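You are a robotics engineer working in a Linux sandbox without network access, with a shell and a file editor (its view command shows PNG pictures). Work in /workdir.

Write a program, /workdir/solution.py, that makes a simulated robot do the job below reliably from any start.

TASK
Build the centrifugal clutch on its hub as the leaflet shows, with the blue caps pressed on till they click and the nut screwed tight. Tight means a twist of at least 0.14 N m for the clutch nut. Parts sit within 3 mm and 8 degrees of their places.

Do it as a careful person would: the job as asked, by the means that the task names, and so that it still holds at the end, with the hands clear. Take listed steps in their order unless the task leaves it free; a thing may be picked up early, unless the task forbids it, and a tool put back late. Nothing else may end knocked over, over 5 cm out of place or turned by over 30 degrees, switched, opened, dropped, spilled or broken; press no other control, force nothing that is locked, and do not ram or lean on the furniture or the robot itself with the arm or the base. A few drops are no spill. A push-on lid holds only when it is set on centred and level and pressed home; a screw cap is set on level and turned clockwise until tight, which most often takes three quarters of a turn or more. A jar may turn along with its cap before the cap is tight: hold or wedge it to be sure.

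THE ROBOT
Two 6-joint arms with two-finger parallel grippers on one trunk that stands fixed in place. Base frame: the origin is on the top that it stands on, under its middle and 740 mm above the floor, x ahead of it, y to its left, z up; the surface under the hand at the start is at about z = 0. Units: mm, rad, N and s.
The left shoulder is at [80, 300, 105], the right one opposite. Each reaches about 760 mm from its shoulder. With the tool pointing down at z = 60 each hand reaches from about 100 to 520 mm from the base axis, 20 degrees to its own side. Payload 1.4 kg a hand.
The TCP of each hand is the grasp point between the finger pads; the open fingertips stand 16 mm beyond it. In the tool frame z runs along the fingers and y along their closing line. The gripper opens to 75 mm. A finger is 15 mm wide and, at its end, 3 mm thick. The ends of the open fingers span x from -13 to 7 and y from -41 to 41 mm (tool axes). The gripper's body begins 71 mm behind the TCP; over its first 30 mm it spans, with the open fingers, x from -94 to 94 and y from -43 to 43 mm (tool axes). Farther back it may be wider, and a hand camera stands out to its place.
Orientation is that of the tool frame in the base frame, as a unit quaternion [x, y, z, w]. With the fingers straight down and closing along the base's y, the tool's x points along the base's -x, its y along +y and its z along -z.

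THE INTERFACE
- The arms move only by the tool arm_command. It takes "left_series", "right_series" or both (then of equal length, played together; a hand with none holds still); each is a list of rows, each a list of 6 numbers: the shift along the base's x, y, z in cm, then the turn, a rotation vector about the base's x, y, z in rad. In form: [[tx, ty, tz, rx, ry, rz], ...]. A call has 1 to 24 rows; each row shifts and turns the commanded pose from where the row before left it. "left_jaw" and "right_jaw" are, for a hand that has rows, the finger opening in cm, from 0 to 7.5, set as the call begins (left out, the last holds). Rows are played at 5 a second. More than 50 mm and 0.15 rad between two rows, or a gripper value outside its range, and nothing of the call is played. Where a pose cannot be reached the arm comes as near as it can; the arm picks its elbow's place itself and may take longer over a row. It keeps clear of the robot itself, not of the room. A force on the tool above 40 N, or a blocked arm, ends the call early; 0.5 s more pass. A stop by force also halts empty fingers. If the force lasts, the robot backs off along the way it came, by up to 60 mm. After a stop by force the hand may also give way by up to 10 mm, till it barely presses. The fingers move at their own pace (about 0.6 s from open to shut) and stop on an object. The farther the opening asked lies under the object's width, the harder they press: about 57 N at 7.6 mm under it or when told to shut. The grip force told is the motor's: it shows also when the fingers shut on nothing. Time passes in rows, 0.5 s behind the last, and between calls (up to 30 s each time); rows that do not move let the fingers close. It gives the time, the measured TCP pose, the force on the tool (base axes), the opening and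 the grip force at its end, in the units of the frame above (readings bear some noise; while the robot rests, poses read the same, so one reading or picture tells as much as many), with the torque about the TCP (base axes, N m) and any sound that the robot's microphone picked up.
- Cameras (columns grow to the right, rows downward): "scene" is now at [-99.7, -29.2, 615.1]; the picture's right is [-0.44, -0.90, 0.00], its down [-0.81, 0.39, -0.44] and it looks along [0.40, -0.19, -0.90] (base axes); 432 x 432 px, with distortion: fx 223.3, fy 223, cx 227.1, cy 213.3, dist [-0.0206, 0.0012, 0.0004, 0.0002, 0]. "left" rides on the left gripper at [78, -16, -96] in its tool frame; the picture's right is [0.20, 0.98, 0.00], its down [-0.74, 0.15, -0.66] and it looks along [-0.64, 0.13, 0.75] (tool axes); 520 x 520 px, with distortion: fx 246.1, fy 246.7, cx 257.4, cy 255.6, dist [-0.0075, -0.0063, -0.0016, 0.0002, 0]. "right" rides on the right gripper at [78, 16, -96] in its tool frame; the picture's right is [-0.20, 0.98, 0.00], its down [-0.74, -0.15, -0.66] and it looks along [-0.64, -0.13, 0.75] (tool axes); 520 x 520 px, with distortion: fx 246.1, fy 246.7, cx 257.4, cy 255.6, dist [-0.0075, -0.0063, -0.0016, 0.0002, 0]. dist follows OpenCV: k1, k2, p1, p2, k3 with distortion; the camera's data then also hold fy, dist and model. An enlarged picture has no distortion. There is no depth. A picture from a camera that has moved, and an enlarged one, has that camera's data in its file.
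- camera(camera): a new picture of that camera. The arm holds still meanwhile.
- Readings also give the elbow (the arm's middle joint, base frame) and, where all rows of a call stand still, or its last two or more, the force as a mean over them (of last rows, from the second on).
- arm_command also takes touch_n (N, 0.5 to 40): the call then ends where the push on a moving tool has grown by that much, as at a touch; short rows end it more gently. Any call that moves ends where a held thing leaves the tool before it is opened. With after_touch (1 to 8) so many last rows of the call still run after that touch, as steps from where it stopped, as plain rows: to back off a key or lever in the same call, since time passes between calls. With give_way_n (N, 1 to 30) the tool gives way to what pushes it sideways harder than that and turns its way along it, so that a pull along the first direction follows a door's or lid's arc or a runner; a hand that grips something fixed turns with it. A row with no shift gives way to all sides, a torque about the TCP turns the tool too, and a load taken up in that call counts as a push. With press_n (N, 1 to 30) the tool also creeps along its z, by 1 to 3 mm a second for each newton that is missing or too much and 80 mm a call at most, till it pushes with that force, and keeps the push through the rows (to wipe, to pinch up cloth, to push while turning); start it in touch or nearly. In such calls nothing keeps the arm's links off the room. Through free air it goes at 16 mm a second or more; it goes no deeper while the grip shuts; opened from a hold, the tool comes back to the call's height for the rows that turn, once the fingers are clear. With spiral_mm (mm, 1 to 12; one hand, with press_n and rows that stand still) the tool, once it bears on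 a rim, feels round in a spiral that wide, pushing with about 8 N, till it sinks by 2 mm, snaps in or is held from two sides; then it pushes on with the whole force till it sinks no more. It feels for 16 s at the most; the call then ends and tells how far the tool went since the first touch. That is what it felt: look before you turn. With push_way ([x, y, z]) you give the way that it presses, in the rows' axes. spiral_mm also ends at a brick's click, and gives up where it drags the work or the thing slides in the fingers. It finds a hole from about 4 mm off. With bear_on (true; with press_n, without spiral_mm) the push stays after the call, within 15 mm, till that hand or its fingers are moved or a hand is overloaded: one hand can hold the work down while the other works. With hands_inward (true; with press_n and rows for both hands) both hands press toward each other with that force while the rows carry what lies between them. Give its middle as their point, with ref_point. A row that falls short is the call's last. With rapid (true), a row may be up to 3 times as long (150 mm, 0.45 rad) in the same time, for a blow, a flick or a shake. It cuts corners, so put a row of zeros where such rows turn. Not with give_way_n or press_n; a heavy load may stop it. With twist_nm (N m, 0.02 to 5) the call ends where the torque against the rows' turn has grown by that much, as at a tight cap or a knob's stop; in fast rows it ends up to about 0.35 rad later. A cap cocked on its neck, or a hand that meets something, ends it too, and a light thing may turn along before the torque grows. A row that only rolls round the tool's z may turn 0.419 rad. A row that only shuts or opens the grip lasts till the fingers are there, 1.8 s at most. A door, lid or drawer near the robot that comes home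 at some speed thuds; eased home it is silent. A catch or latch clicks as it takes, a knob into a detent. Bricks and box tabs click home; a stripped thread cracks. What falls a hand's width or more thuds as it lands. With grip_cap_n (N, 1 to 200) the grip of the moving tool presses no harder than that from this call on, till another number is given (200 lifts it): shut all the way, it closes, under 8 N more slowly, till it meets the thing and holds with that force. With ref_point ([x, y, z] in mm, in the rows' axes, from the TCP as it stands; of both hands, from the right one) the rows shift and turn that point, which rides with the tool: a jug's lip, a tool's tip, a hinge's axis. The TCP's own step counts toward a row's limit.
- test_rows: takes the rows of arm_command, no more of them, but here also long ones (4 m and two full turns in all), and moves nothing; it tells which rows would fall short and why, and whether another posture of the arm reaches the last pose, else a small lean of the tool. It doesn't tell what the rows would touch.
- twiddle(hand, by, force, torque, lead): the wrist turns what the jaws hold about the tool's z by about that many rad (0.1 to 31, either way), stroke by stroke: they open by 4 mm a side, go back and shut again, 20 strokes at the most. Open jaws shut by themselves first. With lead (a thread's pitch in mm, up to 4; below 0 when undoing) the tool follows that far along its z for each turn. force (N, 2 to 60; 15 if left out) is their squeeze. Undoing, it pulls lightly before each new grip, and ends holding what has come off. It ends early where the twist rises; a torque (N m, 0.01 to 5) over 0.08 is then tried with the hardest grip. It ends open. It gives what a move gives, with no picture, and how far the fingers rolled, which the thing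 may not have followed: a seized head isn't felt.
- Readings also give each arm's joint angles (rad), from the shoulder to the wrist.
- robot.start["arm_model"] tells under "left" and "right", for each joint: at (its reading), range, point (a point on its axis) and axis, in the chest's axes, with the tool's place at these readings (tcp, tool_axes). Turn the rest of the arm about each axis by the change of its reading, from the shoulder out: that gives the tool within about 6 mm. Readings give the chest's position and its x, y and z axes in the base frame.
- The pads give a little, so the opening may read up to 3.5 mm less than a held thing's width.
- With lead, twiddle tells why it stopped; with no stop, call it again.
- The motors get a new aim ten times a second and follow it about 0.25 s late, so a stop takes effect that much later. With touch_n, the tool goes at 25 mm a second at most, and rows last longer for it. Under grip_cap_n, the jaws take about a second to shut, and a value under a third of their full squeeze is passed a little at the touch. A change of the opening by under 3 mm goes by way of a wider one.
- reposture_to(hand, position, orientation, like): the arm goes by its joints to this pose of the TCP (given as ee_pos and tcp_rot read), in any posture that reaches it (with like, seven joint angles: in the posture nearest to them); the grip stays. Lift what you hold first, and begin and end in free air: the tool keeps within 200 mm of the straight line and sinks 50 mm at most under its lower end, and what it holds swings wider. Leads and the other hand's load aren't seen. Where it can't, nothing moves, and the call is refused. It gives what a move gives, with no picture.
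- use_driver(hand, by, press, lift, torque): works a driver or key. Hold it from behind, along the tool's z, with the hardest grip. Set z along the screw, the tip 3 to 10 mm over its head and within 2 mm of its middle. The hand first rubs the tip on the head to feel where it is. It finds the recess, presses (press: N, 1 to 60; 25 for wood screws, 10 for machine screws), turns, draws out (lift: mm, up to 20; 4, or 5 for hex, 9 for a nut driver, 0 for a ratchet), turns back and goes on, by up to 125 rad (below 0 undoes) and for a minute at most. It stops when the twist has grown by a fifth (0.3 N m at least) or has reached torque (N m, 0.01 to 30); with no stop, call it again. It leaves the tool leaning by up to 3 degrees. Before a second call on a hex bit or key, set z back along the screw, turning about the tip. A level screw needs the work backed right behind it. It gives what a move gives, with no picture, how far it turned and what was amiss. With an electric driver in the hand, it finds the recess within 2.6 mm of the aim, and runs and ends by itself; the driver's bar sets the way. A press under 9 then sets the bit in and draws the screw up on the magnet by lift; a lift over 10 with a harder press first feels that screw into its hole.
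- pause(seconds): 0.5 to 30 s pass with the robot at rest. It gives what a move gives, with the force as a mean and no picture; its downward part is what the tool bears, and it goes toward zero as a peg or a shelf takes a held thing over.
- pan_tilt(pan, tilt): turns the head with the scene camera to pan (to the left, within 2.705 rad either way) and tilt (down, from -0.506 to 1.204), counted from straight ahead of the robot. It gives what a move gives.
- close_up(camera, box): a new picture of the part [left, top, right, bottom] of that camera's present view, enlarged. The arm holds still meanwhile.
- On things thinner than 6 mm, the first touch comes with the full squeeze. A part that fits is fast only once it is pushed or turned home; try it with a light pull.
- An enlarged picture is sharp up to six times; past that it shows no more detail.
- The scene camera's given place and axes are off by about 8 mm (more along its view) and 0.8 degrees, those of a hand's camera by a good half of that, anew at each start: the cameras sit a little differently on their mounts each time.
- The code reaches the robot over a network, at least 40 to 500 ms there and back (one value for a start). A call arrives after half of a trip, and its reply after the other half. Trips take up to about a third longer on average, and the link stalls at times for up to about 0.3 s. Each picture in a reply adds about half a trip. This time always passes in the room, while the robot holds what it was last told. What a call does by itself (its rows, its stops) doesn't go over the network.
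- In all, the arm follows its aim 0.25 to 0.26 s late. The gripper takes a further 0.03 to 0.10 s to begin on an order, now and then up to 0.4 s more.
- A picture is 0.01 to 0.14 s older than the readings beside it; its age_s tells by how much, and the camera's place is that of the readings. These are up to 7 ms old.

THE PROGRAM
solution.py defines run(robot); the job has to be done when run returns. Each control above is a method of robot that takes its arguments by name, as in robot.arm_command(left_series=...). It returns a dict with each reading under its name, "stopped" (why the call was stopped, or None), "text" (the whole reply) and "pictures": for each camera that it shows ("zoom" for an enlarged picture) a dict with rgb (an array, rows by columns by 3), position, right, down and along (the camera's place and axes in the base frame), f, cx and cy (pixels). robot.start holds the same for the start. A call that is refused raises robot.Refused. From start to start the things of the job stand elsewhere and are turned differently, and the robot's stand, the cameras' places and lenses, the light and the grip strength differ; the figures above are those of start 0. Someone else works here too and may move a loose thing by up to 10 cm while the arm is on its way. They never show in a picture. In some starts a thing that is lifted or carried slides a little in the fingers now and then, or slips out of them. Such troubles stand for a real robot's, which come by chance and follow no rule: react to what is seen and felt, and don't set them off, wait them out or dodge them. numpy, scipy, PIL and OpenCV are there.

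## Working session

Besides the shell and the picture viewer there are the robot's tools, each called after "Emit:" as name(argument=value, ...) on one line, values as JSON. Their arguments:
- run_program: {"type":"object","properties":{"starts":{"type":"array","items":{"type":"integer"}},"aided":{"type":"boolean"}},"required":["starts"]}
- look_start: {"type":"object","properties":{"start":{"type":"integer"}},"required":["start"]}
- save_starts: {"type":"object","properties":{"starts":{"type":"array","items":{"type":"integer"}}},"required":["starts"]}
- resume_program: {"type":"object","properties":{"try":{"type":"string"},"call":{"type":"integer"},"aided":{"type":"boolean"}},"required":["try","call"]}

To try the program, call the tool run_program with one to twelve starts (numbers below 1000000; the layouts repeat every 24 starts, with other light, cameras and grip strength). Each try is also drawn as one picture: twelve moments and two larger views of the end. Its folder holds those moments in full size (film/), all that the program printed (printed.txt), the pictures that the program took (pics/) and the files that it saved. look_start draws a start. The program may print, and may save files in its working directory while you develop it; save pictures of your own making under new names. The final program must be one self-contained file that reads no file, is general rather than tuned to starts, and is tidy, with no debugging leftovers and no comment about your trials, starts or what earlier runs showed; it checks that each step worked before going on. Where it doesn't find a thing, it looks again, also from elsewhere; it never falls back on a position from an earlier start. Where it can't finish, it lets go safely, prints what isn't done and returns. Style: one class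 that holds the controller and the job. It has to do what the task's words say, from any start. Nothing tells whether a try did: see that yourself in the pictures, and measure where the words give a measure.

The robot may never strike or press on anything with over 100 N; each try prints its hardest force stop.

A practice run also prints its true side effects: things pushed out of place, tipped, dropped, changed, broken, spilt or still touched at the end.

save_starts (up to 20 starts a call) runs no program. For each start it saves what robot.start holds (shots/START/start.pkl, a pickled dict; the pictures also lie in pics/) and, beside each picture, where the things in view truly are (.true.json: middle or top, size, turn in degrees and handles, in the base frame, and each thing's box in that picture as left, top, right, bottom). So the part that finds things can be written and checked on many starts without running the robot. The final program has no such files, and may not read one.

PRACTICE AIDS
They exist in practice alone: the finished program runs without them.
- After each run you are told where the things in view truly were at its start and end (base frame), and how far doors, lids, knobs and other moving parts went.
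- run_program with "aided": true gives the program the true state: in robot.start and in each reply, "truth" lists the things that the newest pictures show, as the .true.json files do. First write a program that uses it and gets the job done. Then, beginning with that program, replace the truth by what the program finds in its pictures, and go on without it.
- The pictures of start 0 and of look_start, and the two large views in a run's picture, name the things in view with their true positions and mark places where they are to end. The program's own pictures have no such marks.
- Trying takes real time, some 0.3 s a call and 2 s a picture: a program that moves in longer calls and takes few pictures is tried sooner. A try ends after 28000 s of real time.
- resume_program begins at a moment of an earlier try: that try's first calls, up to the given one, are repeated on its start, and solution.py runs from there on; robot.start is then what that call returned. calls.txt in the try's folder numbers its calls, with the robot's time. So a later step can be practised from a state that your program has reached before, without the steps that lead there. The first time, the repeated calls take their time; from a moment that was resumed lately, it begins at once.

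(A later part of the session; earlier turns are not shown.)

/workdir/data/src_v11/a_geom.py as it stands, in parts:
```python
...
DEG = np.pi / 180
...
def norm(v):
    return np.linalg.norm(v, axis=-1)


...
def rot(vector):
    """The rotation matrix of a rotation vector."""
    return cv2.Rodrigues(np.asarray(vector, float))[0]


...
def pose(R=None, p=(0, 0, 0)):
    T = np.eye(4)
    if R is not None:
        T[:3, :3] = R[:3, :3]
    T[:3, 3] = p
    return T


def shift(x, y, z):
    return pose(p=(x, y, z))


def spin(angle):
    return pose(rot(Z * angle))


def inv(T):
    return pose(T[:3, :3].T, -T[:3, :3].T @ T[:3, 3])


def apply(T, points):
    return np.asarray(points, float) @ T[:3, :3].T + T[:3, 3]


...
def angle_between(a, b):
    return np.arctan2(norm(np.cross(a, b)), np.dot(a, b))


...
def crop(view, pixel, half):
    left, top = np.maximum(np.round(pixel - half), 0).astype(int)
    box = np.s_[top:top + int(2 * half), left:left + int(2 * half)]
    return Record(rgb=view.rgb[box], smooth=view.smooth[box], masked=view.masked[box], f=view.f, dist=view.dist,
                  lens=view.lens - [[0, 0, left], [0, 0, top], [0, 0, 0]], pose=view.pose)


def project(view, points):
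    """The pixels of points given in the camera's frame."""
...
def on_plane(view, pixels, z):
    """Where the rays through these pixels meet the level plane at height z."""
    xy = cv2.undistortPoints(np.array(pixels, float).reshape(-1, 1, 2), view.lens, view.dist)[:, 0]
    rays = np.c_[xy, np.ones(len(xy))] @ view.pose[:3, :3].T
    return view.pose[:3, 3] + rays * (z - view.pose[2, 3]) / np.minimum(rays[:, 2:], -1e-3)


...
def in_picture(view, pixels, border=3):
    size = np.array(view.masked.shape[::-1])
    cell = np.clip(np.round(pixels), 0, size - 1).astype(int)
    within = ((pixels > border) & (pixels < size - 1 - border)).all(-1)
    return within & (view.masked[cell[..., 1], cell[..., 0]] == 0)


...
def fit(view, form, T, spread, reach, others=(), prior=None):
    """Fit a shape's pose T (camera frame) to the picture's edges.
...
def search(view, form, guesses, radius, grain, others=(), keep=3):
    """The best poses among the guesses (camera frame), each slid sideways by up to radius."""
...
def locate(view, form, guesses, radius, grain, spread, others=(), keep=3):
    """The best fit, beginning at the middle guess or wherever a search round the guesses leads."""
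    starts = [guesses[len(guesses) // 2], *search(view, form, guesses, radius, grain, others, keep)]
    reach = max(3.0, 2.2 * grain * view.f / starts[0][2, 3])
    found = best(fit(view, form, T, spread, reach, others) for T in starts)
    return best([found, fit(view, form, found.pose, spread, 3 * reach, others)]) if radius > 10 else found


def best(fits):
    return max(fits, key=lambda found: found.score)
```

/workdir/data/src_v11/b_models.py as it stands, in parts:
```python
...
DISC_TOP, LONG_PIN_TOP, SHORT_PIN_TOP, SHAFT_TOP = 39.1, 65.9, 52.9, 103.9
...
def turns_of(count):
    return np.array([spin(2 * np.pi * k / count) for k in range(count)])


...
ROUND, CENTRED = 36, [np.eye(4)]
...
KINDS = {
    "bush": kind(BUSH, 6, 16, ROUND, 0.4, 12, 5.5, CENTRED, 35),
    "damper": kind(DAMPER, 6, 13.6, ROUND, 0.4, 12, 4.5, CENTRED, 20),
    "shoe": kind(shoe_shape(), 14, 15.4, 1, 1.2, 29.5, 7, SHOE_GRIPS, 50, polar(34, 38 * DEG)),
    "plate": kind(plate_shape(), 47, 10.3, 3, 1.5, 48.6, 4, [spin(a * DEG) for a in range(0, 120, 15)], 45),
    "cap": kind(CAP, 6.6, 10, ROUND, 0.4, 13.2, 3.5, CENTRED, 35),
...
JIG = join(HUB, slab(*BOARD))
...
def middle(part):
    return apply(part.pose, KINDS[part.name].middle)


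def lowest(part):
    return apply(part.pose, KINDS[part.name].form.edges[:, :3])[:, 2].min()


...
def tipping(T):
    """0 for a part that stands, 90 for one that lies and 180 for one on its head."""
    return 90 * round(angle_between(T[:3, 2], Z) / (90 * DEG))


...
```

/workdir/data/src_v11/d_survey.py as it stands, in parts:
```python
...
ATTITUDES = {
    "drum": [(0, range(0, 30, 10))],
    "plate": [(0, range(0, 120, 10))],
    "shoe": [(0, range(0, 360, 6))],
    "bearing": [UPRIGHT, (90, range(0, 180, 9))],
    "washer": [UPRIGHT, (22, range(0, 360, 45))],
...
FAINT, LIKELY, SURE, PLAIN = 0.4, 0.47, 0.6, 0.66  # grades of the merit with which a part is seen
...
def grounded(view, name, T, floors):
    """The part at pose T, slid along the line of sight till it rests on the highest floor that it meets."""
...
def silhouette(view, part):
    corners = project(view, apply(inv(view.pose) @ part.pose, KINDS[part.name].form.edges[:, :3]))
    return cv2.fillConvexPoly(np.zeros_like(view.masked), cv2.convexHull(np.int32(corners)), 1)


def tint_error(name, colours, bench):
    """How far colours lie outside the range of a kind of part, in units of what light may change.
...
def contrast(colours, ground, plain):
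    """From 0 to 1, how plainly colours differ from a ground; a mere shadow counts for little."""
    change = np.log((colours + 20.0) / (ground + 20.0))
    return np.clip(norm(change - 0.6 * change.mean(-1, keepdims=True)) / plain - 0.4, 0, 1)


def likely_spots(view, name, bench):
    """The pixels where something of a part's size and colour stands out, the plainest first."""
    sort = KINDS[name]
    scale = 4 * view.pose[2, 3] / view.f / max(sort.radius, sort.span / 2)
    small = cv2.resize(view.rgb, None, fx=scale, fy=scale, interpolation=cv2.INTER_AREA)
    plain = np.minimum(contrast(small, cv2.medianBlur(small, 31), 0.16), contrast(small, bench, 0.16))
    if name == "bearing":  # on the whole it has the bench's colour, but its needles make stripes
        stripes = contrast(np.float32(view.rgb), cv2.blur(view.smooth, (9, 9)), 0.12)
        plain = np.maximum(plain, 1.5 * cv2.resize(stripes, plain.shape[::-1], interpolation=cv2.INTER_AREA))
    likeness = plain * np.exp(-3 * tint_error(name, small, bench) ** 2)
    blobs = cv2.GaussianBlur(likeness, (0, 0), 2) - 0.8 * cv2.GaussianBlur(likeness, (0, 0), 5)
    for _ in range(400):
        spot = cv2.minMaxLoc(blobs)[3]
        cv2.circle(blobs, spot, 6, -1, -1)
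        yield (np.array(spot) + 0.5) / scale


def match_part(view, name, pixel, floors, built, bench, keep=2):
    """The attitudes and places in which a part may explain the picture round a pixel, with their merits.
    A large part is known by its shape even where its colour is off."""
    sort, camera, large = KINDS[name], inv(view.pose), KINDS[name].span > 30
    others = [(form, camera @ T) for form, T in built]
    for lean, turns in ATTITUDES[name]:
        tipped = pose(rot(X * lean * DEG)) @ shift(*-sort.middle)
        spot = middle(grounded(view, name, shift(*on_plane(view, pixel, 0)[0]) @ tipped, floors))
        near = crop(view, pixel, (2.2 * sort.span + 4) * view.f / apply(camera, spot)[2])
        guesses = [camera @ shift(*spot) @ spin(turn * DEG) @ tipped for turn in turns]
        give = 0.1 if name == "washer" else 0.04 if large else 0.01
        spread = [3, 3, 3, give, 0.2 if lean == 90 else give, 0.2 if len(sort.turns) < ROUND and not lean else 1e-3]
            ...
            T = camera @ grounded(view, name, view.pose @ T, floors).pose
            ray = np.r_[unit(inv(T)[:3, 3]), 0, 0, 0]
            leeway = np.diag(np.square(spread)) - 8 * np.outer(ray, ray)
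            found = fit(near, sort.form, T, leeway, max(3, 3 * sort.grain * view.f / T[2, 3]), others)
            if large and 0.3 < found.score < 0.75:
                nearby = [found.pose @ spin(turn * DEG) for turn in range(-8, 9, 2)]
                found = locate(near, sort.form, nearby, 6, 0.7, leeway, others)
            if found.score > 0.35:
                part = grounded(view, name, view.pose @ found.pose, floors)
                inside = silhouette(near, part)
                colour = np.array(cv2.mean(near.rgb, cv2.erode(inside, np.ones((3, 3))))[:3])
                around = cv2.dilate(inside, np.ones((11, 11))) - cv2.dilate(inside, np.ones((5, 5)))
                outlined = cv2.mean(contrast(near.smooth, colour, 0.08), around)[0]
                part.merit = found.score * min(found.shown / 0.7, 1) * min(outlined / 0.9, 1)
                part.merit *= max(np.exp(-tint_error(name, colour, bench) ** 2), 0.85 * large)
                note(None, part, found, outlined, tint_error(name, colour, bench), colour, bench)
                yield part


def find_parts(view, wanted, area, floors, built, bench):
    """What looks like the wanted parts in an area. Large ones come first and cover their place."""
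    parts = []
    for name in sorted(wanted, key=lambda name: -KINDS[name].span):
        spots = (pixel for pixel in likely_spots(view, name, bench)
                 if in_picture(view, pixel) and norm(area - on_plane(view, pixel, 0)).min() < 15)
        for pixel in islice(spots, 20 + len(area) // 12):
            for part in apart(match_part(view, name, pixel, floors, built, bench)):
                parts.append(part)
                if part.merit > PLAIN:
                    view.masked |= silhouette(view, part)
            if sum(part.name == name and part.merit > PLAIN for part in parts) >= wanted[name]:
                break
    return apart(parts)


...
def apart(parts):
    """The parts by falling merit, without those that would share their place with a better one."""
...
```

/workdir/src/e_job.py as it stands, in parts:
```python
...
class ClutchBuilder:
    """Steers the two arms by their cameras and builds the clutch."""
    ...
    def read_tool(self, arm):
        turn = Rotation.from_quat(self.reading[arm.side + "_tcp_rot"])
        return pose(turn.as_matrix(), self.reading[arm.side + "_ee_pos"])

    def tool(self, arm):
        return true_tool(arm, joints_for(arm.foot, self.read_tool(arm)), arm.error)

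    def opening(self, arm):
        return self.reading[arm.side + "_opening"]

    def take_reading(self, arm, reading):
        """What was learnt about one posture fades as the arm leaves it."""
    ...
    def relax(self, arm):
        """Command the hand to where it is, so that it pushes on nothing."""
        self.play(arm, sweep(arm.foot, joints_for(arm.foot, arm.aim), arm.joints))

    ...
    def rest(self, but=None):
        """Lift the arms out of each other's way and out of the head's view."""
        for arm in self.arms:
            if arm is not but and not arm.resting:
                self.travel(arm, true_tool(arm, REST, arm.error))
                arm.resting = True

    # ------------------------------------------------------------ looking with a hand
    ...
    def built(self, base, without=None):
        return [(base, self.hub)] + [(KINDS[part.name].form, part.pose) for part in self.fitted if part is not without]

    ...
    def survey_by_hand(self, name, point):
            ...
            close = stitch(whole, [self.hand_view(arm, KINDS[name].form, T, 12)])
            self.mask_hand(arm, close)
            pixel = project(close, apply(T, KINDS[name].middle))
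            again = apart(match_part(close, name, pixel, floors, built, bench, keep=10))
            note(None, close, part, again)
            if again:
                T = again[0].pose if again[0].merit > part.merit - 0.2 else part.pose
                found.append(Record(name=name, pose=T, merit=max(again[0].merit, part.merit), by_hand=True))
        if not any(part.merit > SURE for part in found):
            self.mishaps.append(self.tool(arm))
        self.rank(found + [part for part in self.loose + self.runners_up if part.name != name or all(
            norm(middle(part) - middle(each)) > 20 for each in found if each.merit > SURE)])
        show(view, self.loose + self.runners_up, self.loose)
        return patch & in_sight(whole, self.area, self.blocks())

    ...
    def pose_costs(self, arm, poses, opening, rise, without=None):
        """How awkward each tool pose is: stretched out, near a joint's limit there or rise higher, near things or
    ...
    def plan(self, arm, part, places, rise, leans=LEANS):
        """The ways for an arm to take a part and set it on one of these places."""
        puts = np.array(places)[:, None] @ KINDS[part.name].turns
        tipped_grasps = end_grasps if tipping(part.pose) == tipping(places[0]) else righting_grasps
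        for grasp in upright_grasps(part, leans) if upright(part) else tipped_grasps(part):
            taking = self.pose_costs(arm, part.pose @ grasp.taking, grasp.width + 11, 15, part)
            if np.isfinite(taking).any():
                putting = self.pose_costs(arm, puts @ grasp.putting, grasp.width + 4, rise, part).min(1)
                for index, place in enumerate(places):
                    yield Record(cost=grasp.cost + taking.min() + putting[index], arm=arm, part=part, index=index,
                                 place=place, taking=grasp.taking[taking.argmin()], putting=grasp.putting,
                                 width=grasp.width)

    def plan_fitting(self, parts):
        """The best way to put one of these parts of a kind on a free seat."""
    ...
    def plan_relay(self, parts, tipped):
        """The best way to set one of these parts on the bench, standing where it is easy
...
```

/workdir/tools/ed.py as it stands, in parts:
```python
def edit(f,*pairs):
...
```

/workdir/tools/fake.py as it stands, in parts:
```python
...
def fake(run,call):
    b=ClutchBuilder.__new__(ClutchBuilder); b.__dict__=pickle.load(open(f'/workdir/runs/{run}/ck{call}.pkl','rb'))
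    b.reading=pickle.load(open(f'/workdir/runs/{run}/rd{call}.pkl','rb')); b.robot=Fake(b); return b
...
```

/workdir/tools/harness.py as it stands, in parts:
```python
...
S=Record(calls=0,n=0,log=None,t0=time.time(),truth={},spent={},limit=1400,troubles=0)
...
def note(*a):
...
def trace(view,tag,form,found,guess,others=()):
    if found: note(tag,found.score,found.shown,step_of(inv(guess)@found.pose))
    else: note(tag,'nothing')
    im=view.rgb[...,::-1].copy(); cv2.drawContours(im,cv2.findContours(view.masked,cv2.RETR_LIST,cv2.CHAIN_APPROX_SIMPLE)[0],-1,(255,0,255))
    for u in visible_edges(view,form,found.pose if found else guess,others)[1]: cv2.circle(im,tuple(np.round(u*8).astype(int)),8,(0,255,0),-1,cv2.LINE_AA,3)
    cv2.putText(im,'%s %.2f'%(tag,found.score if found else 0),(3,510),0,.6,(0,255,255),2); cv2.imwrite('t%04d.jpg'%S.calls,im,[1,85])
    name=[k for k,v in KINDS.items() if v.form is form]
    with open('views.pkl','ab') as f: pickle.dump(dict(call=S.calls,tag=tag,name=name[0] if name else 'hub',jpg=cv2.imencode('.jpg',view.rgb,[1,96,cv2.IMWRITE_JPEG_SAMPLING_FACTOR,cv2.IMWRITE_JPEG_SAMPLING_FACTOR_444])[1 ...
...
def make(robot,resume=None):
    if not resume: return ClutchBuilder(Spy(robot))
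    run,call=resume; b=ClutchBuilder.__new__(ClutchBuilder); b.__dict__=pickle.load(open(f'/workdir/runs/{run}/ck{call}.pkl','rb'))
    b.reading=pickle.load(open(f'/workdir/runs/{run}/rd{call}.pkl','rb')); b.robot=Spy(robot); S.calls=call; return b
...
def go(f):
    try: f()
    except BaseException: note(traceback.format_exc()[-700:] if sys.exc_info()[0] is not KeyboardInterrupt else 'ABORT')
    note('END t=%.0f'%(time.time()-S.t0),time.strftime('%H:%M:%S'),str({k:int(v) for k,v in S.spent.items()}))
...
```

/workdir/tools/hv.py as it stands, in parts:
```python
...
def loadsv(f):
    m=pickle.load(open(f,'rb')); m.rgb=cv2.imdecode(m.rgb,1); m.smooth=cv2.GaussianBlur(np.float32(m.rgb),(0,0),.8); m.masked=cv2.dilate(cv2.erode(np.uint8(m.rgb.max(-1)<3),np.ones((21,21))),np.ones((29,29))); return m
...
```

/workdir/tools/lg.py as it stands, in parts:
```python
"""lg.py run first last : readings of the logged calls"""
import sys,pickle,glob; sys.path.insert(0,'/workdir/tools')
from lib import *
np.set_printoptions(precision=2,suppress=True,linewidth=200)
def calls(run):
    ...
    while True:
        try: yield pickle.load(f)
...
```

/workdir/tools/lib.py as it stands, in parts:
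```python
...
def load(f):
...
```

View /workdir/view/m.png

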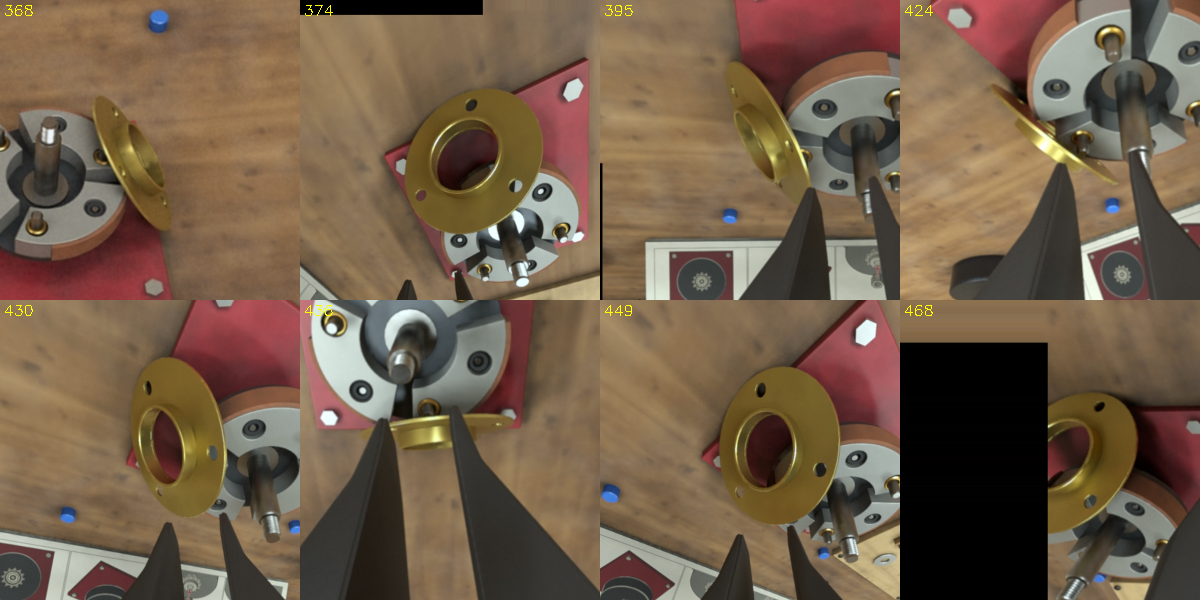

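```bash
cd /workdir && python3 - <<'E'
import sys; sys.path.insert(0,'tools')
from ed import edit
edit('src/d_survey.py',
('def match_part(view','    sort, camera, large'),
'''def rated(view, part, found, bench):
    """The part with its merit: how well its edges fit, how much of it shows, how it stands out, and its colour.
    A large part is known by its shape even where its colour is off."""
    inside = silhouette(view, part)
    colour = np.array(cv2.mean(view.rgb, cv2.erode(inside, np.ones((3, 3))))[:3])
    around = cv2.dilate(inside, np.ones((11, 11))) - cv2.dilate(inside, np.ones((5, 5)))
    outlined = cv2.mean(contrast(view.smooth, colour, 0.08), around)[0]
    part.merit = found.score * min(found.shown / 0.7, 1) * min(outlined / 0.9, 1)
    part.merit *= max(np.exp(-tint_error(part.name, colour, bench) ** 2), 0.85 * (KINDS[part.name].span > 30))
    note(None, part, found, outlined, tint_error(part.name, colour, bench), colour, bench)
    return part


def match_part(view, name, pixel, floors, built, bench, keep=2):
    """The attitudes and places in which a part may explain the picture round a pixel, with their merits."""
''',
('''                part = grounded(view, name, view.pose @ found.pose, floors)
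                inside''','def find_parts'),
'''                yield rated(near, grounded(view, name, view.pose @ found.pose, floors), found, bench)


def match_propped(view, name, pixel, built, bench):
    """The same for a large round part that has fallen and leans on something. Its size tells how far away it is."""
    sort, camera, spread = KINDS[name], inv(view.pose), [8, 8, 8, 0.15, 0.15, 0.1]
    others = [(form, camera @ T) for form, T in built]
    for lean in (15, 30, 45, 60):
        tipped = pose(rot(X * lean * DEG)) @ shift(*-sort.middle)
        spot = on_plane(view, pixel, -lowest(Record(name=name, pose=tipped)))[0]
        near = crop(view, pixel, 2.2 * sort.span * view.f / apply(camera, spot)[2])
        guesses = camera @ shift(*spot) @ turns_of(24) @ tipped
        found = locate(near, sort.form, guesses, sort.span, 2 * sort.grain, spread, others)
        guesses = [found.pose @ spin(turn * DEG) for turn in ATTITUDES[name][0][1]]
        found = best(fit(near, sort.form, T, spread, 6, others) for T in guesses)
        if found.score > 0.5:
            yield rated(near, Record(name=name, pose=view.pose @ found.pose, by_hand=True), found, bench)


''')
edit('src/e_job.py',
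'''        if not any(part.merit > SURE for part in found):
            self.mishaps.append(self.tool(arm))
''','''        if name in ("plate", "drum") and not any(part.merit > PLAIN for part in found):
            spots = islice(likely_spots(view, name, bench), 4)
            found += [part for pixel in spots for part in match_propped(view, name, pixel, built, bench)]
        if not any(part.merit > SURE for part in found):
            self.mishaps.append(self.tool(arm))
''',
'''            taking = self.pose_costs(arm, part.pose @ grasp.taking, grasp.width + 11, 15, part)
''','''            taking = self.pose_costs(arm, part.pose @ grasp.taking, grasp.width + 11, 15, part)
            taking[np.abs((part.pose @ grasp.taking)[:, 2, 1]) > 0.5] = np.inf  # the fingers come from above
''')
edit('src/b_models.py','''    """0 for a part that stands, 90 for one that lies and 180 for one on its head."""
    return 90 * round(angle_between(T[:3, 2], Z) / (90 * DEG))''','''    """0 for a part that stands or leans, 90 for one that lies and 180 for one on its head."""
    return 90 * int(angle_between(T[:3, 2], Z) / (90 * DEG) + 0.25)''')
E
cat > tools/lean.py <<'E'
import sys; sys.path.insert(0,'/workdir/tools')
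from hv import *
d='runs/060_start295'; b=fake('060_start295',336); built=b.built(JIG)
for c in (368,374,381,395,402,424,430,436,449,468):
    m=loadsv(f'{d}/sv{c}.pkl'); q=apply(inv(m.pose),np.array([324,-141,42.])); u=project(m,q)
    bench=np.median(m.rgb[m.masked==0],0); t=time.time()
    spots=list(islice(likely_spots(m,'plate',bench),4))
    f=apart([p for px in spots for p in match_propped(m,'plate',px,built,bench)])
    print(c,'spots off',[int(norm(s-u)*q[2]/m.f) for s in spots],'%.1fs'%(time.time()-t),[(round(p.merit,2),middle(p).round(),round(angle_between(p.pose[:3,2],Z)/DEG)) for p in f])
    if c==374:
        b.loose=[p for p in b.loose if p.name!='plate']+f[:1]
        for nm,pl in (('direct',b.plan_fitting(f[:1])),('relay',b.plan_relay(f[:1],0))):
            print(nm,pl.cost,pl.cost<99 and (pl.arm.side,(pl.part.pose@pl.taking)[:3]))
E
python3 tools/lean.py
```

```text
368 spots off [15, 645, 366, 568] 5.0s [(np.float64(0.46), array([ 310., -717.,   51.]), 55)]
374 spots off [38, 35, 40, 148] 6.1s [(np.float64(0.7), array([ 317., -132.,   42.]), 56)]
direct 2.133292316645556 ('right', array([[  -0.46,    0.89,   -0.03,  316.39],
       [   0.57,    0.32,    0.76, -141.9 ],
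       [   0.68,    0.33,   -0.65,   52.43]]))
relay 3.9681954724142683 ('right', array([[  -0.21,    0.97,   -0.06,  317.19],
       [   0.64,    0.19,    0.75, -141.68],
       [   0.74,    0.12,   -0.66,   52.63]]))
381 spots off [514, 427, 468, 368] 5.2s [(np.float64(0.56), array([ 276., -657.,   57.]), 36)]
395 spots off [19, 142, 167, 215] 4.4s []
402 spots off [166, 195, 165, 458] 5.2s [(np.float64(0.5), array([464., 133.,  22.]), 28)]Traceback (most recent call last):
  File "/workdir/tools/lean.py", line 8, in <module>
    f=apart([p for px in spots for p in match_propped(m,'plate',px,built,bench)])
                                        ~~~~~~~~~~~~~^^^^^^^^^^^^^^^^^^^^^^^^^^
  File "/workdir/src/d_survey.py", line 195, in match_propped
    found = locate(near, sort.form, guesses, sort.span, 2 * sort.grain, spread, others)
  File "/workdir/src/a_geom.py", line 373, in locate
    starts = [guesses[len(guesses) // 2], *search(view, form, guesses, radius, grain, others, keep)]
                                           ~~~~~~^^^^^^^^^^^^^^^^^^^^^^^^^^^^^^^^^^^^^^^^^^^^^^^^^^
  File "/workdir/src/a_geom.py", line 351, in search
    field = edge_field(cv2.resize(view.rgb, None, fx=scale, fy=scale, interpolation=cv2.INTER_AREA))
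                       ~~~~~~~~~~^^^^^^^^^^^^^^^^^^^^^^^^^^^^^^^^^^^^^^^^^^^^^^^^^^^^^^^^^^^^^^^^^^
cv2.error: OpenCV(4.12.0) /io/opencv/modules/imgproc/src/resize.cpp:4208: error: (-215:Assertion failed) !ssize.empty() in function 'resize'
```

```bash
cd /workdir && python3 - <<'E'
import sys; sys.path.insert(0,'tools')
from ed import edit
edit('src/d_survey.py',
'''def likely_spots(view, name, bench):
    """The pixels where something of a part's size and colour stands out, the plainest first."""''',
'''def likely_spots(view, name, area, bench):
    """The pixels of an area where something of a part's size and colour stands out, the plainest first."""''',
'''        yield (np.array(spot) + 0.5) / scale
''','''        pixel = (np.array(spot) + 0.5) / scale
        if in_picture(view, pixel) and norm(area - on_plane(view, pixel, 0)).min() < 15:
            yield pixel
''',
'''        spots = (pixel for pixel in likely_spots(view, name, bench)
                 if in_picture(view, pixel) and norm(area - on_plane(view, pixel, 0)).min() < 15)
        for pixel in islice(spots, 20 + len(area) // 12):''','''        for pixel in islice(likely_spots(view, name, area, bench), 20 + len(area) // 12):''')
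edit('src/e_job.py','likely_spots(view, name, bench), 4)','likely_spots(view, name, self.area[patch], bench), 4)')
E
sed -i "s/likely_spots(m,'plate',bench)/likely_spots(m,'plate',b.area,bench)/; s/round(p.merit,2)/'%.2f'%p.merit,np.round(p.dbg,2)/" tools/lean.py; python3 tools/lean.py; grep -n -A12 "^def crop" src/a_geom.py;  grep -n -A8 "^def in_picture" src/a_geom.py
```

```text
368 spots off [15, 366, 288, 206] 4.6s []
218:def crop(view, pixel, half):
219-    left, top = np.maximum(np.round(pixel - half), 0).astype(int)
220-    box = np.s_[top:top + int(2 * half), left:left + int(2 * half)]
221-    return Record(rgb=view.rgb[box], smooth=view.smooth[box], masked=view.masked[box], f=view.f, dist=view.dist,
222-                  lens=view.lens - [[0, 0, left], [0, 0, top], [0, 0, 0]], pose=view.pose)
223-
224-
225-def project(view, points):
226-    """The pixels of points given in the camera's frame."""
227-    points = np.asarray(points, float)
228-    xy = np.clip(points[..., :2] / np.maximum(points[..., 2:], 1), -1.7, 1.7)
229-    if view.dist.any():
230-        k1, k2, p1, p2, k3 = view.dist
251:def in_picture(view, pixels, border=3):
252-    size = np.array(view.masked.shape[::-1])
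253-    cell = np.clip(np.round(pixels), 0, size - 1).astype(int)
254-    within = ((pixels > border) & (pixels < size - 1 - border)).all(-1)
255-    return within & (view.masked[cell[..., 1], cell[..., 0]] == 0)
256-
257-
258-def visible_edges(view, form, T, others=()):
259-    """Points, pixels and picture normals of the edges that a shape at T shows to the camera."""Traceback (most recent call last):
  File "/workdir/tools/lean.py", line 9, in <module>
    print(c,'spots off',[int(norm(s-u)*q[2]/m.f) for s in spots],'%.1fs'%(time.time()-t),[('%.2f'%p.merit,np.round(p.dbg,2),middle(p).round(),round(angle_between(p.pose[:3,2],Z)/DEG)) for p in f])
                                                                                                                   ^^^^^
AttributeError: 'types.SimpleNamespace' object has no attribute 'dbg'
```

```bash
cd /workdir && cat > tools/lean.py <<'E'
import sys; sys.path.insert(0,'/workdir/tools')
from hv import *
def note(_,p,f,o,t,*a): p.dbg=(f.score,f.shown,o,t)
lib.note=note
d='runs/060_start295'; b=fake('060_start295',336); built=b.built(JIG); T0=None
for c in (374,368,381,395,402,424,430,436,449,468):
    m=loadsv(f'{d}/sv{c}.pkl'); q=apply(inv(m.pose),np.array([317,-132,42.])); u=project(m,q)
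    bench=np.median(m.rgb[m.masked==0],0); t=time.time()
    spots=list(islice(likely_spots(m,'plate',b.area,bench),4))
    f=apart([p for px in spots for p in match_propped(m,'plate',px,built,bench)])
    if T0 is None: T0=f[0].pose
    ref=locate(m,KINDS['plate'].form,[inv(m.pose)@T0],12,1.5,[4,4,4,.05,.05,.05],[(F,inv(m.pose)@T) for F,T in built])
    print(c,'ref %.2f %.2f'%(ref.score,ref.shown),'spots off',[int(norm(s-u)*q[2]/m.f) for s in spots],'%.1fs'%(time.time()-t),[('%.2f'%p.merit,np.round(p.dbg,2),middle(p).round(),round(angle_between(p.pose[:3,2],Z)/DEG)) for p in f])
E
python3 tools/lean.py
```

```text
374 ref 0.73 1.00 spots off [31, 36, 49, 147] 5.7s [('0.70', array([0.73, 1.  , 1.  , 0.22]), array([ 317., -132.,   42.]), 56)]
368 ref 0.78 1.00 spots off [6, 355, 278, 196] 4.7s []
381 ref 0.00 0.00 spots off [464, 371, 146, 295] 5.1s []
395 ref 0.69 1.00 spots off [10, 202, 279, 196] 4.2s []
402 ref 0.00 0.00 spots off [192, 161, 449, 418] 4.7s []
424 ref 0.76 0.71 spots off [1, 271, 201, 217] 4.9s [('0.48', array([0.56, 0.72, 0.96, 6.2 ]), array([213., -29.,  67.]), 70), ('0.43', array([0.54, 0.66, 1.  , 2.11]), array([ 305., -131.,   32.]), 60)]
430 ref 0.71 1.00 spots off [9, 65, 161, 252] 4.8s [('0.70', array([0.7, 1. , 1. , 0. ]), array([ 318., -132.,   41.]), 56)]
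436 ref 0.61 0.89 spots off [9, 213, 247, 230] 5.0s [('0.54', array([0.64, 0.84, 0.92, 3.03]), array([487.,   1.,  41.]), 54)]
449 ref 0.69 1.00 spots off [31, 42, 45, 219] 5.2s [('0.47', array([0.52, 1.  , 1.  , 0.35]), array([ 317., -133.,   42.]), 56)]
468 ref 0.64 0.61 spots off [28, 49, 336, 259] 4.6s []
```

```bash
cd /workdir && python3 - <<'E'
import sys; sys.path.insert(0,'tools')
from ed import edit
edit('src/d_survey.py',
('''    for lean in (15, 30, 45, 60):''','def find_parts'),
'''    for lean in range(10, 66, 9):
        tipped = pose(rot(X * lean * DEG)) @ shift(*-sort.middle)
        spot = on_plane(view, pixel, -lowest(Record(name=name, pose=tipped)))[0]
        near = crop(view, pixel, 2.2 * sort.span * view.f / apply(camera, spot)[2])
        guesses = camera @ shift(*spot) @ turns_of(ROUND) @ tipped
        found = locate(near, sort.form, guesses, sort.span, 1.5 * sort.grain, spread, others)
        if found.score > 0.35:
            guesses = [found.pose @ spin(turn * DEG) for turn in ATTITUDES[name][0][1]]
            found = best(fit(near, sort.form, T, spread, 9, others) for T in guesses)
            yield rated(near, Record(name=name, pose=view.pose @ found.pose, by_hand=True), found, bench)


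''',
'''    part.merit *= max(np.exp(-tint_error(part.name, colour, bench) ** 2), 0.85 * (KINDS[part.name].span > 30))
''','''    known_by_shape = KINDS[part.name].span > 30 and part.pose[2, 2] > 0.95
    part.merit *= max(np.exp(-tint_error(part.name, colour, bench) ** 2), 0.85 * known_by_shape)
''','A large part is known by its shape even','A large part that stands level is known by its shape even')
E
python3 tools/lean.py; python3 -c "
import sys; sys.path.insert(0,'/workdir/tools')
from lib import *
print({k:round(v.span,1) for k,v in KINDS.items()})"
```

```text
374 ref 0.73 1.00 spots off [31, 36, 49, 147] 10.1s [('0.70', array([0.73, 1.  , 1.  , 0.22]), array([ 317., -132.,   42.]), 56)]
368 ref 0.78 1.00 spots off [6, 355, 278, 196] 9.2s [('0.48', array([0.59, 0.57, 0.97, 0.  ]), array([ 313., -121.,   37.]), 68)]
381 ref 0.00 0.00 spots off [464, 371, 146, 295] 6.7s []
395 ref 0.69 1.00 spots off [10, 202, 279, 196] 7.2s []
402 ref 0.00 0.00 spots off [192, 161, 449, 418] 7.0s []
424 ref 0.76 0.71 spots off [1, 271, 201, 217] 7.6s []
430 ref 0.71 1.00 spots off [9, 65, 161, 252] 7.4s [('0.70', array([0.7, 1. , 1. , 0. ]), array([ 318., -132.,   41.]), 56)]
436 ref 0.61 0.89 spots off [9, 213, 247, 230] 7.3s []
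449 ref 0.69 1.00 spots off [31, 42, 45, 219] 8.8s [('0.62', array([0.69, 1.  , 1.  , 0.33]), array([ 317., -132.,   42.]), 56)]
468 ref 0.64 0.61 spots off [28, 49, 336, 259] 6.6s []
{'bush': np.float64(9.7), 'damper': np.float64(8.4), 'shoe': np.float64(40.9), 'plate': np.float64(47.2), 'cap': np.float64(8.3), 'bearing': np.float64(26.7), 'drum': np.float64(60.2), 'washer': np.float64(14.0), 'nut': np.float64(13.2)}
```

```bash
cd /workdir && python3 - <<'E'
import sys; sys.path.insert(0,'tools')
from ed import edit
edit('src/d_survey.py',
'def match_propped(view, name, pixel, built, bench):','def match_propped(view, name, pixel, bench):',
'''[8, 8, 8, 0.15, 0.15, 0.1]
    others = [(form, camera @ T) for form, T in built]
''','''[8, 8, 8, 0.15, 0.15, 0.1]
''','1.5 * sort.grain, spread, others)','1.5 * sort.grain, spread)','spread, 9, others)','spread, 9)')
edit('src/e_job.py','match_propped(view, name, pixel, built, bench)','match_propped(view, name, pixel, bench)')
E
sed -i "s/px,built,bench/px,bench/" tools/lean.py; python3 tools/lean.py
```

```text
374 ref 0.73 1.00 spots off [31, 36, 49, 147] 5.7s [('0.70', array([0.73, 1.  , 1.  , 0.22]), array([ 317., -132.,   42.]), 56)]
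368 ref 0.78 1.00 spots off [6, 355, 278, 196] 4.8s [('0.66', array([0.66, 1.  , 1.  , 0.  ]), array([ 318., -133.,   40.]), 56)]
381 ref 0.00 0.00 spots off [464, 371, 146, 295] 3.9s []
395 ref 0.69 1.00 spots off [10, 202, 279, 196] 4.2s []
402 ref 0.00 0.00 spots off [192, 161, 449, 418] 4.0s []
424 ref 0.76 0.72 spots off [1, 271, 201, 217] 4.2s [('0.64', array([0.64, 0.87, 0.93, 0.  ]), array([ 317., -134.,   44.]), 53)]
430 ref 0.71 1.00 spots off [9, 65, 161, 252] 4.4s [('0.71', array([0.71, 1.  , 1.  , 0.  ]), array([ 318., -132.,   41.]), 56)]
436 ref 0.61 0.89 spots off [9, 213, 247, 230] 4.0s []
449 ref 0.70 1.00 spots off [31, 42, 45, 219] 4.2s [('0.62', array([0.69, 1.  , 1.  , 0.33]), array([ 317., -132.,   42.]), 56)]
468 ref 0.64 0.61 spots off [28, 49, 336, 259] 4.0s []
```

```bash
cd /workdir && python3 tools/lg.py 060_start295 346 360 | cut -c1-150; cat > solution.py <<'E'
import sys; sys.path.insert(0,'/workdir/tools')
from harness import *
def run(robot):
    b=make(robot,('060_start295',336)); b.reading=robot.start; S.calls=351; b.unsure=True
    for a in b.arms:
        a.aim=b.read_tool(a); b.take_reading(a,robot.start); a.resting=True
    ClutchBuilder.find_fingers=ClutchBuilder.find_hub=lambda *a: True
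    S.limit=520
    go(b.run)
E
```

```text
347 r 18 [127.7 307.1 106.9]  -> [318.6, -120.4, 150.8] [ 0.61  0.27  1.41  1.39  1.54 -0.16] [-3.1, -2.1, -3.4] [0.01, -0.03, 0.03] 25.8
348 r 10 [-155.3   73.2 -110.1]  -> [163.7, -46.7, 43.4] [1.15 0.14 1.99 0.93 1.61 0.33] [0.4, 0.3, 1.3] [0.01, -0.03, 0.0] 0.0
349 r 1 [0. 0. 0.]  -> [163.7, -46.7, 43.4] [1.15 0.14 1.99 0.93 1.61 0.33] [0.4, 0.3, 0.8] [0.01, 0.03, 0.04] 0.0
350 r 2 [0. 0. 0.] 2.0 -> [163.9, -47.7, 41.8] [1.15 0.14 2.   0.93 1.6  0.33] [-0.2, 0.0, -1.1] [0.01, -0.02, -0.01] 19.9
351 r 5 [ 0.3 -1.1 28.4]  -> [163.5, -49.6, 67.4] [1.15 0.12 1.92 1.04 1.6  0.33] [-1.0, 0.5, -1.4] [0.06, -0.02, -0.02] 19.9
352 r 19 [ 175.9 -249.9  456.5]  -> [339.0, -298.1, 523.8] [ 0.02 -0.6   1.55  0.4   1.59 -0.01] [-0.2, 0.7, -0.9] [0.01, 0.01, -0.04] 19.9
```

```bash
cd /workdir && sed -i 's/S.calls=351/S.calls=352/' solution.py && python3 - <<'E'
import sys; sys.path.insert(0,'tools')
from ed import edit
edit('src/e_job.py','''        for arm in self.arms:
            if arm.part and self.opening(arm) > 3:
''','''        for arm in self.arms:
            if arm.part:
                self.relax(arm)
            if arm.part and self.opening(arm) > 3:
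''')
E
```

```text
(no output)
```

Emit:
resume_program(try="060_start295", call=352)

```text
start 295: the program ran to its end; ended at 768 s after 168 calls; force stops 0; side effects: none; picture: runs/063_start295/film.png
truly, at the start (base frame, mm): rubber damper middle [343.0, 192.0, 16.0], turned -172.0 degrees; clutch shoe middle [167.0, -109.0, 8.0], turned -148.0 degrees; clutch shoe middle [446.0, -37.0, 8.0], turned 164.0 degrees; clutch shoe middle [405.0, -194.0, 8.0], turned 31.0 degrees; side plate middle [186.0, -397.0, 6.0], turned 7.0 degrees; needle bearing middle [448.0, 123.0, 24.0], turned 12.0 degrees; sprocket drum middle [532.0, -397.0, 24.0], turned 85.0 degrees; thrust washer middle [342.0, 108.0, 11.0], turned -76.0 degrees; blue retaining cap middle [471.0, -183.0, 5.0], turned 116.0 degrees; clutch nut middle [63.0, 165.0, 8.0], turned -70.0 degrees; hand cleaner tin middle [665.0, 320.0, 50.0], turned -100.0 degrees; clutch leaflet middle [616.0, -67.0, 133.0], turned -88.0 degrees; rusty recoil spring middle [570.0, 570.0, 7.0], turned -90.0 degrees; scrap tray middle [170.0, 565.0, 14.0], turned -90.0 degrees; gasket set carton middle [675.0, -580.0, 55.0], turned -94.0 degrees; cylinder head middle [445.0, -705.0, 12.0], turned -90.0 degrees
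truly, at the end (base frame, mm): clutch shoe middle [280.0, -93.0, 47.0], turned 152.0 degrees; clutch shoe middle [336.0, -99.0, 47.0], turned -91.0 degrees; clutch shoe middle [313.0, -48.0, 47.0], turned 29.0 degrees; side plate middle [305.0, -87.0, 71.0], turned 144.0 degrees; needle bearing middle [448.0, 123.0, 24.0], turned 12.0 degrees; sprocket drum middle [532.0, -397.0, 24.0], turned 85.0 degrees; thrust washer middle [342.0, 108.0, 11.0], turned -76.0 degrees; clutch nut middle [63.0, 165.0, 8.0], turned -70.0 degrees; hand cleaner tin middle [665.0, 320.0, 50.0], turned -100.0 degrees; clutch leaflet middle [616.0, -67.0, 133.0], turned -88.0 degrees; rusty recoil spring middle [570.0, 570.0, 7.0], turned -90.0 degrees
Trying again: the plate is not where it was seen.
Trying again: the right arm was stopped: stopped in row 24 (right hand): the held thing left the tool; the commanded pose is now the measured one.
```

```bash
cd /workdir && cp data/solution_v11.py solution.py; grep -v -E " lag |test_rows every" runs/063_start295/trace.txt | cut -c1-150 | head -50
```

```text
352 CK t=256 clock 450.60
352 PLAN plate 2.05 2.05
354 sight 5.3 0.02 0.99 [-12.8 0.1 -1.6 -0.6 -0.1 46.9]
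354 TROUBLE the plate is not where it was seen
373 SURVEY 7 nut 0.64
379 SURVEY 8 plate 0.66h nut 0.64
379 PLAN plate 2.09 2.09
381 sight 5.2 0.76 0.59 [0.4 0.6 -0.4 0.7 0.6 0.3]
383 sight 1.6 0.73 0.97 [0.0 0.3 -0.0 -0.4 -0.4 0.3]
387 pick plate [0.4 -0.7 -0.0 -0.7 0.2 0.0]
388 grip 47.60 40.50
390 load 0.72 0.86 [-0.4 0.5 -0.6 -0.9 -0.2 -0.0]
391 TEXT arm_command stopped in row 24 (right hand): the held thing left the tool; the commanded pose is now the measured one
391 TROUBLE the right arm was stopped: stopped in row 24 (right hand): the held thing left the tool; the commanded pose is now the measured one
412 SURVEY 7 nut 0.64
418 SURVEY 7 nut 0.64
425 SURVEY 7 nut 0.64
432 SURVEY 7 nut 0.64
439 SURVEY 7 nut 0.64
445 SURVEY 8 nut 0.64 plate 0.41h
451 SURVEY 8 nut 0.64 plate 0.41h
457 SURVEY 8 nut 0.64 plate 0.45h
463 SURVEY 7 nut 0.64
470 SURVEY 7 nut 0.64
478 SURVEY 7 nut 0.64
484 SURVEY 7 nut 0.64
492 SURVEY 7 nut 0.64
500 SURVEY 7 nut 0.64
506 SURVEY 7 nut 0.64
513 SURVEY 7 nut 0.64
519 SURVEY 7 nut 0.64
521 ABORT
521 END t=650 07:21:06 {'arm_command': 132, 'close_up': 63, 'camera': 24, 'test_rows': 9}
```

```bash
cd /workdir && python3 tools/lg.py 063_start295 388 394 | cut -c1-170; cat > tools/crops.py <<'E'
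import sys; sys.path.insert(0,'/workdir/tools')
from hv import *
d='runs/'+sys.argv[1]; P=np.array(eval(sys.argv[2]),float); ims=[]
for c in sorted(int(f.split('/sv')[1][:-4]) for f in glob.glob(d+'/sv*')):
    if c<int(sys.argv[3]): continue
    m=loadsv(f'{d}/sv{c}.pkl'); q=apply(inv(m.pose),P); u=project(m,q); r=int(95*m.f/q[2])
    if not in_picture(m,u): continue
    im=cv2.resize(cv2.getRectSubPix(m.rgb,(2*r,2*r),tuple(map(float,u)))[...,::-1],(300,300)); cv2.putText(im,str(c),(3,15),0,.5,(0,255,255)); ims.append(im)
ims=ims[:8]+[ims[0]*0]*(8-len(ims)); cv2.imwrite('view/m.png',np.vstack([np.hstack(ims[:4]),np.hstack(ims[4:])]))
E
python3 tools/crops.py 063_start295 305,-87,71 400; grep -h "left the tool" runs/0[3-6]*/trace.txt | grep TEXT | wc -l; python3 - <<'E'
import sys,glob,os,re; sys.path.insert(0,'/workdir/tools')
from lg import *
for d in sorted(glob.glob('/workdir/runs/0[3-6]*')):
    if not os.path.exists(d+'/log.pkl'): continue
    T=open(d+'/trace.txt').read().split('\n'); run=os.path.basename(d)
    for i,l in enumerate(T):
        if 'left the tool' in l and 'TEXT' in l:
            c=int(l.split()[0]); row=re.search(r'row (\d+)',l); kw,r=[(kw,r) for k,kw,r in calls(run) if k==c][0]; s='left' if 'left_series' in kw else 'right'
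            pk=[x for x in T[:i] if ' pick ' in x][-1].split()[2]; ld=[x for x in T[:i] if ' load ' in x][-1]
            print(run,c,pk,row and row[1],'of',len(kw[s+'_series']),r[s+'_ee_pos'],ld)
E
```

```text
388 r 1 [0. 0. 0.] 0.0 -> [324.5, -149.5, 48.9] [-0.    0.3   2.18  0.73  0.71  1.06] [0.0, -1.2, 0.9] [-0.05, 0.0, -0.02] 47.6
389 r 4 [ 0.  0. 14.]  -> [320.4, -149.1, 55.9] [0.   0.28 2.17 0.77 0.72 1.06] [0.3, 0.1, -1.7] [0.05, -0.06, -0.01] 47.6
391 r 24 [ -6.5  64.  102.6]  -> [315.0, -85.2, 163.5] [ 0.74  0.33  1.27  1.49  1.47 -0.82] [3.9, 2.5, 3.0] [-0.07, 0.03, 0.06] 5.6
392 r 1 [ 0.  0. -0.]  -> [315.6, -86.0, 163.3] [ 0.74  0.33  1.27  1.49  1.47 -0.83] [1.3, 1.0, 0.9] [-0.06, 0.0, -0.02] 0.0
393 r 1 [ 0.6 -0.8 -0.2]  -> [316.2, -86.4, 162.5] [ 0.74  0.33  1.28  1.49  1.47 -0.83] [0.9, 0.3, 1.3] [-0.01, -0.01, -0.01] 0.0
394 r 2 [0. 0. 0.] 2.0 -> [316.0, -86.2, 162.6] [ 0.74  0.33  1.28  1.49  1.47 -0.83] [-0.2, 0.9, -0.2] [0.03, 0.01, -0.01] 19.9
15
048_start143 403 plate 7 of 20 [163.4, -441.0, 149.0] 401 load 0.83 0.78 [0.2 0.1 -0.1 0.1 -0.3 0.2]
048_start143 666 bearing 8 of 24 [273.5, 224.4, 109.3] 665 load 0.86 0.72 [0.0 0.8 -0.8 0.5 0.2 -0.0]
052_start147 490 drum 10 of 18 [436.8, -30.0, 208.0] 489 load 0.69 0.95 [2.0 0.7 -0.9 -0.0 0.1 -0.1]
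052_start152 235 shoe 1 of 3 [353.8, -404.9, 34.3] 213 load 0.70 0.57 [0.0 -0.0 0.0 -0.0 -0.1 0.0]
052_start159 549 drum 13 of 20 [415.2, -149.7, 189.5] 548 load 0.59 0.95 [0.7 0.5 -0.1 0.5 -0.8 0.2]
054_start245 238 shoe 8 of 12 [192.5, 14.8, 154.5] 237 load 0.82 0.80 [0.3 -0.3 -0.6 0.0 0.3 1.8]
054_start245 296 shoe 3 of 3 [441.5, 23.3, 37.0] 275 load 0.88 0.89 [-0.0 0.1 0.1 0.2 -0.1 -0.0]
054_start263 564 drum 7 of 19 [427.1, -484.8, 194.4] 563 load 0.78 0.94 [0.9 0.3 -1.3 0.0 -0.2 -0.1]
060_start276 286 shoe 7 of 16 [143.9, 2.6, 160.3] 284 load 0.67 0.73 [1.4 -0.4 1.3 0.2 -0.1 1.6]
060_start290 380 plate 8 of 21 [216.5, -480.0, 152.2] 379 load 0.81 0.90 [0.2 0.6 -0.1 0.4 0.0 -0.2]
060_start295 347 plate 16 of 18 [318.6, -120.4, 150.8] 345 load 0.81 0.90 [-0.3 -0.4 -3.2 -1.3 0.7 -0.6]
062_start321 225 shoe 10 of 24 [329.0, -42.5, 151.6] 224 load 0.80 0.84 [0.6 -1.1 2.7 -0.4 1.0 1.2]
062_start321 326 shoe 8 of 24 [172.8, 39.9, 151.0] 325 load 0.82 0.87 [-0.7 0.6 0.6 0.2 0.7 -0.6]
063_start295 391 plate 24 of 24 [315.0, -85.2, 163.5] 390 load 0.72 0.86 [-0.4 0.5 -0.6 -0.9 -0.2 -0.0]
```

View /workdir/view/m.png

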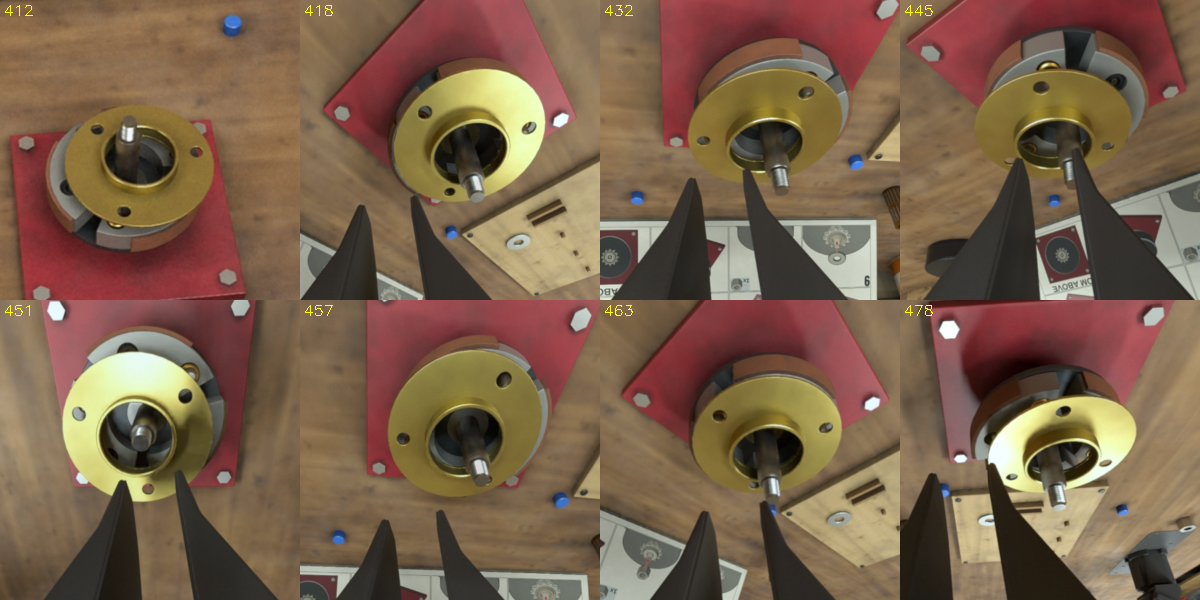

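```bash
cd /workdir && python3 - <<'E'
import sys; sys.path.insert(0,'tools')
from ed import edit
edit('src/d_survey.py',
'    for lean in range(10, 66, 9):\n','    for lean, height in product(range(1, 66, 9), (0, LONG_PIN_TOP - 8)):\n',
'on_plane(view, pixel, -lowest(','on_plane(view, pixel, height - lowest(',
'''    """The same for a large round part that has fallen and leans on something. Its size tells how far away it is."""''',
'''    """The same for a large round part that has fallen against or onto something. Its size tells its distance."""''')
E
cat > tools/lean.py <<'E'
import sys; sys.path.insert(0,'/workdir/tools')
from hv import *
b=fake('060_start295',336)
for d,cs in (('060',(374,381,424,430,449)),('063',(418,425,432,445,451,457,463,478))):
  for c in cs:
    m=loadsv(f'runs/{d}_start295/sv{c}.pkl')
    bench=np.median(m.rgb[m.masked==0],0); t=time.time()
    spots=list(islice(likely_spots(m,'plate',b.area,bench),4))
    f=apart([p for px in spots for p in match_propped(m,'plate',px,bench)])
    print(d,c,'%.1fs'%(time.time()-t),[('%.2f'%p.merit,middle(p).round(),round(angle_between(p.pose[:3,2],Z)/DEG)) for p in f], f and b.plan_fitting(f[:1]).cost)
E
python3 tools/lean.py; python3 tools/lg.py 063_start295 394 400 | cut -c1-100
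```

```text
060 374 11.5s [('0.70', array([ 317., -132.,   42.]), 56)] 2.1254369754650613
060 381 9.5s [] []
060 424 9.8s [('0.64', array([ 317., -134.,   44.]), 53)] 2.0245535659892235
060 430 10.0s [('0.71', array([ 318., -132.,   41.]), 56)] 2.0700070689230885
060 449 9.8s [('0.62', array([ 317., -132.,   42.]), 56)] 2.1063290081341877
063 418 10.4s [('0.70', array([297., -78.,  71.]), 0)] 2.035413224594526
063 425 9.8s [] []
063 432 9.5s [('0.70', array([298., -79.,  70.]), 0)] 2.0316744704092335
063 445 9.3s [('0.72', array([298., -80.,  71.]), 0)] 2.027191861459163
063 451 12.8s [('0.64', array([297., -79.,  71.]), 1)] 2.0312199145590215
063 457 10.6s [('0.79', array([297., -79.,  71.]), 1)] 2.029505084524009
063 463 8.9s [('0.72', array([297., -79.,  71.]), 0)] 2.033260019024247
063 478 9.9s [] []
394 r 2 [0. 0. 0.] 2.0 -> [316.0, -86.2, 162.6] [ 0.74  0.33  1.28  1.49  1.47 -0.83] [-0.2, 0.9, -0
395 r 5 [ 0.6 -0.1 28.6]  -> [315.8, -86.4, 192.6] [ 0.74  0.26  1.25  1.49  1.47 -0.83] [4.5, 3.2, 
396 r 19 [  23.6 -213.6  331.3]  -> [339.8, -300.5, 522.6] [ 0.   -0.6   1.56  0.4   1.58 -0.  ] [0.
```

```bash
cd /workdir && cat > solution.py <<'E'
import sys; sys.path.insert(0,'/workdir/tools')
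from harness import *
def run(robot):
    b=make(robot,('060_start295',336)); b.reading=robot.start; S.calls=396
    b.loose=[p for p in b.loose if p.name!='plate']
    for a in b.arms:
        a.aim=b.read_tool(a); b.take_reading(a,robot.start); a.resting=True
    ClutchBuilder.find_fingers=ClutchBuilder.find_hub=lambda *a: True
    S.limit=520
    go(b.run)
E
sed -n '40,46p' runs/063_start295/calls.txt; head -2 runs/063_start295/calls.txt
```

```text
40 62.4 s close_up
41 64.8 s arm_command
42 64.9 s close_up
43 66.8 s arm_command
44 67.0 s close_up
45 67.2 s close_up
46 68.3 s arm_command
1 0.1 s close_up
2 0.6 s close_up
```

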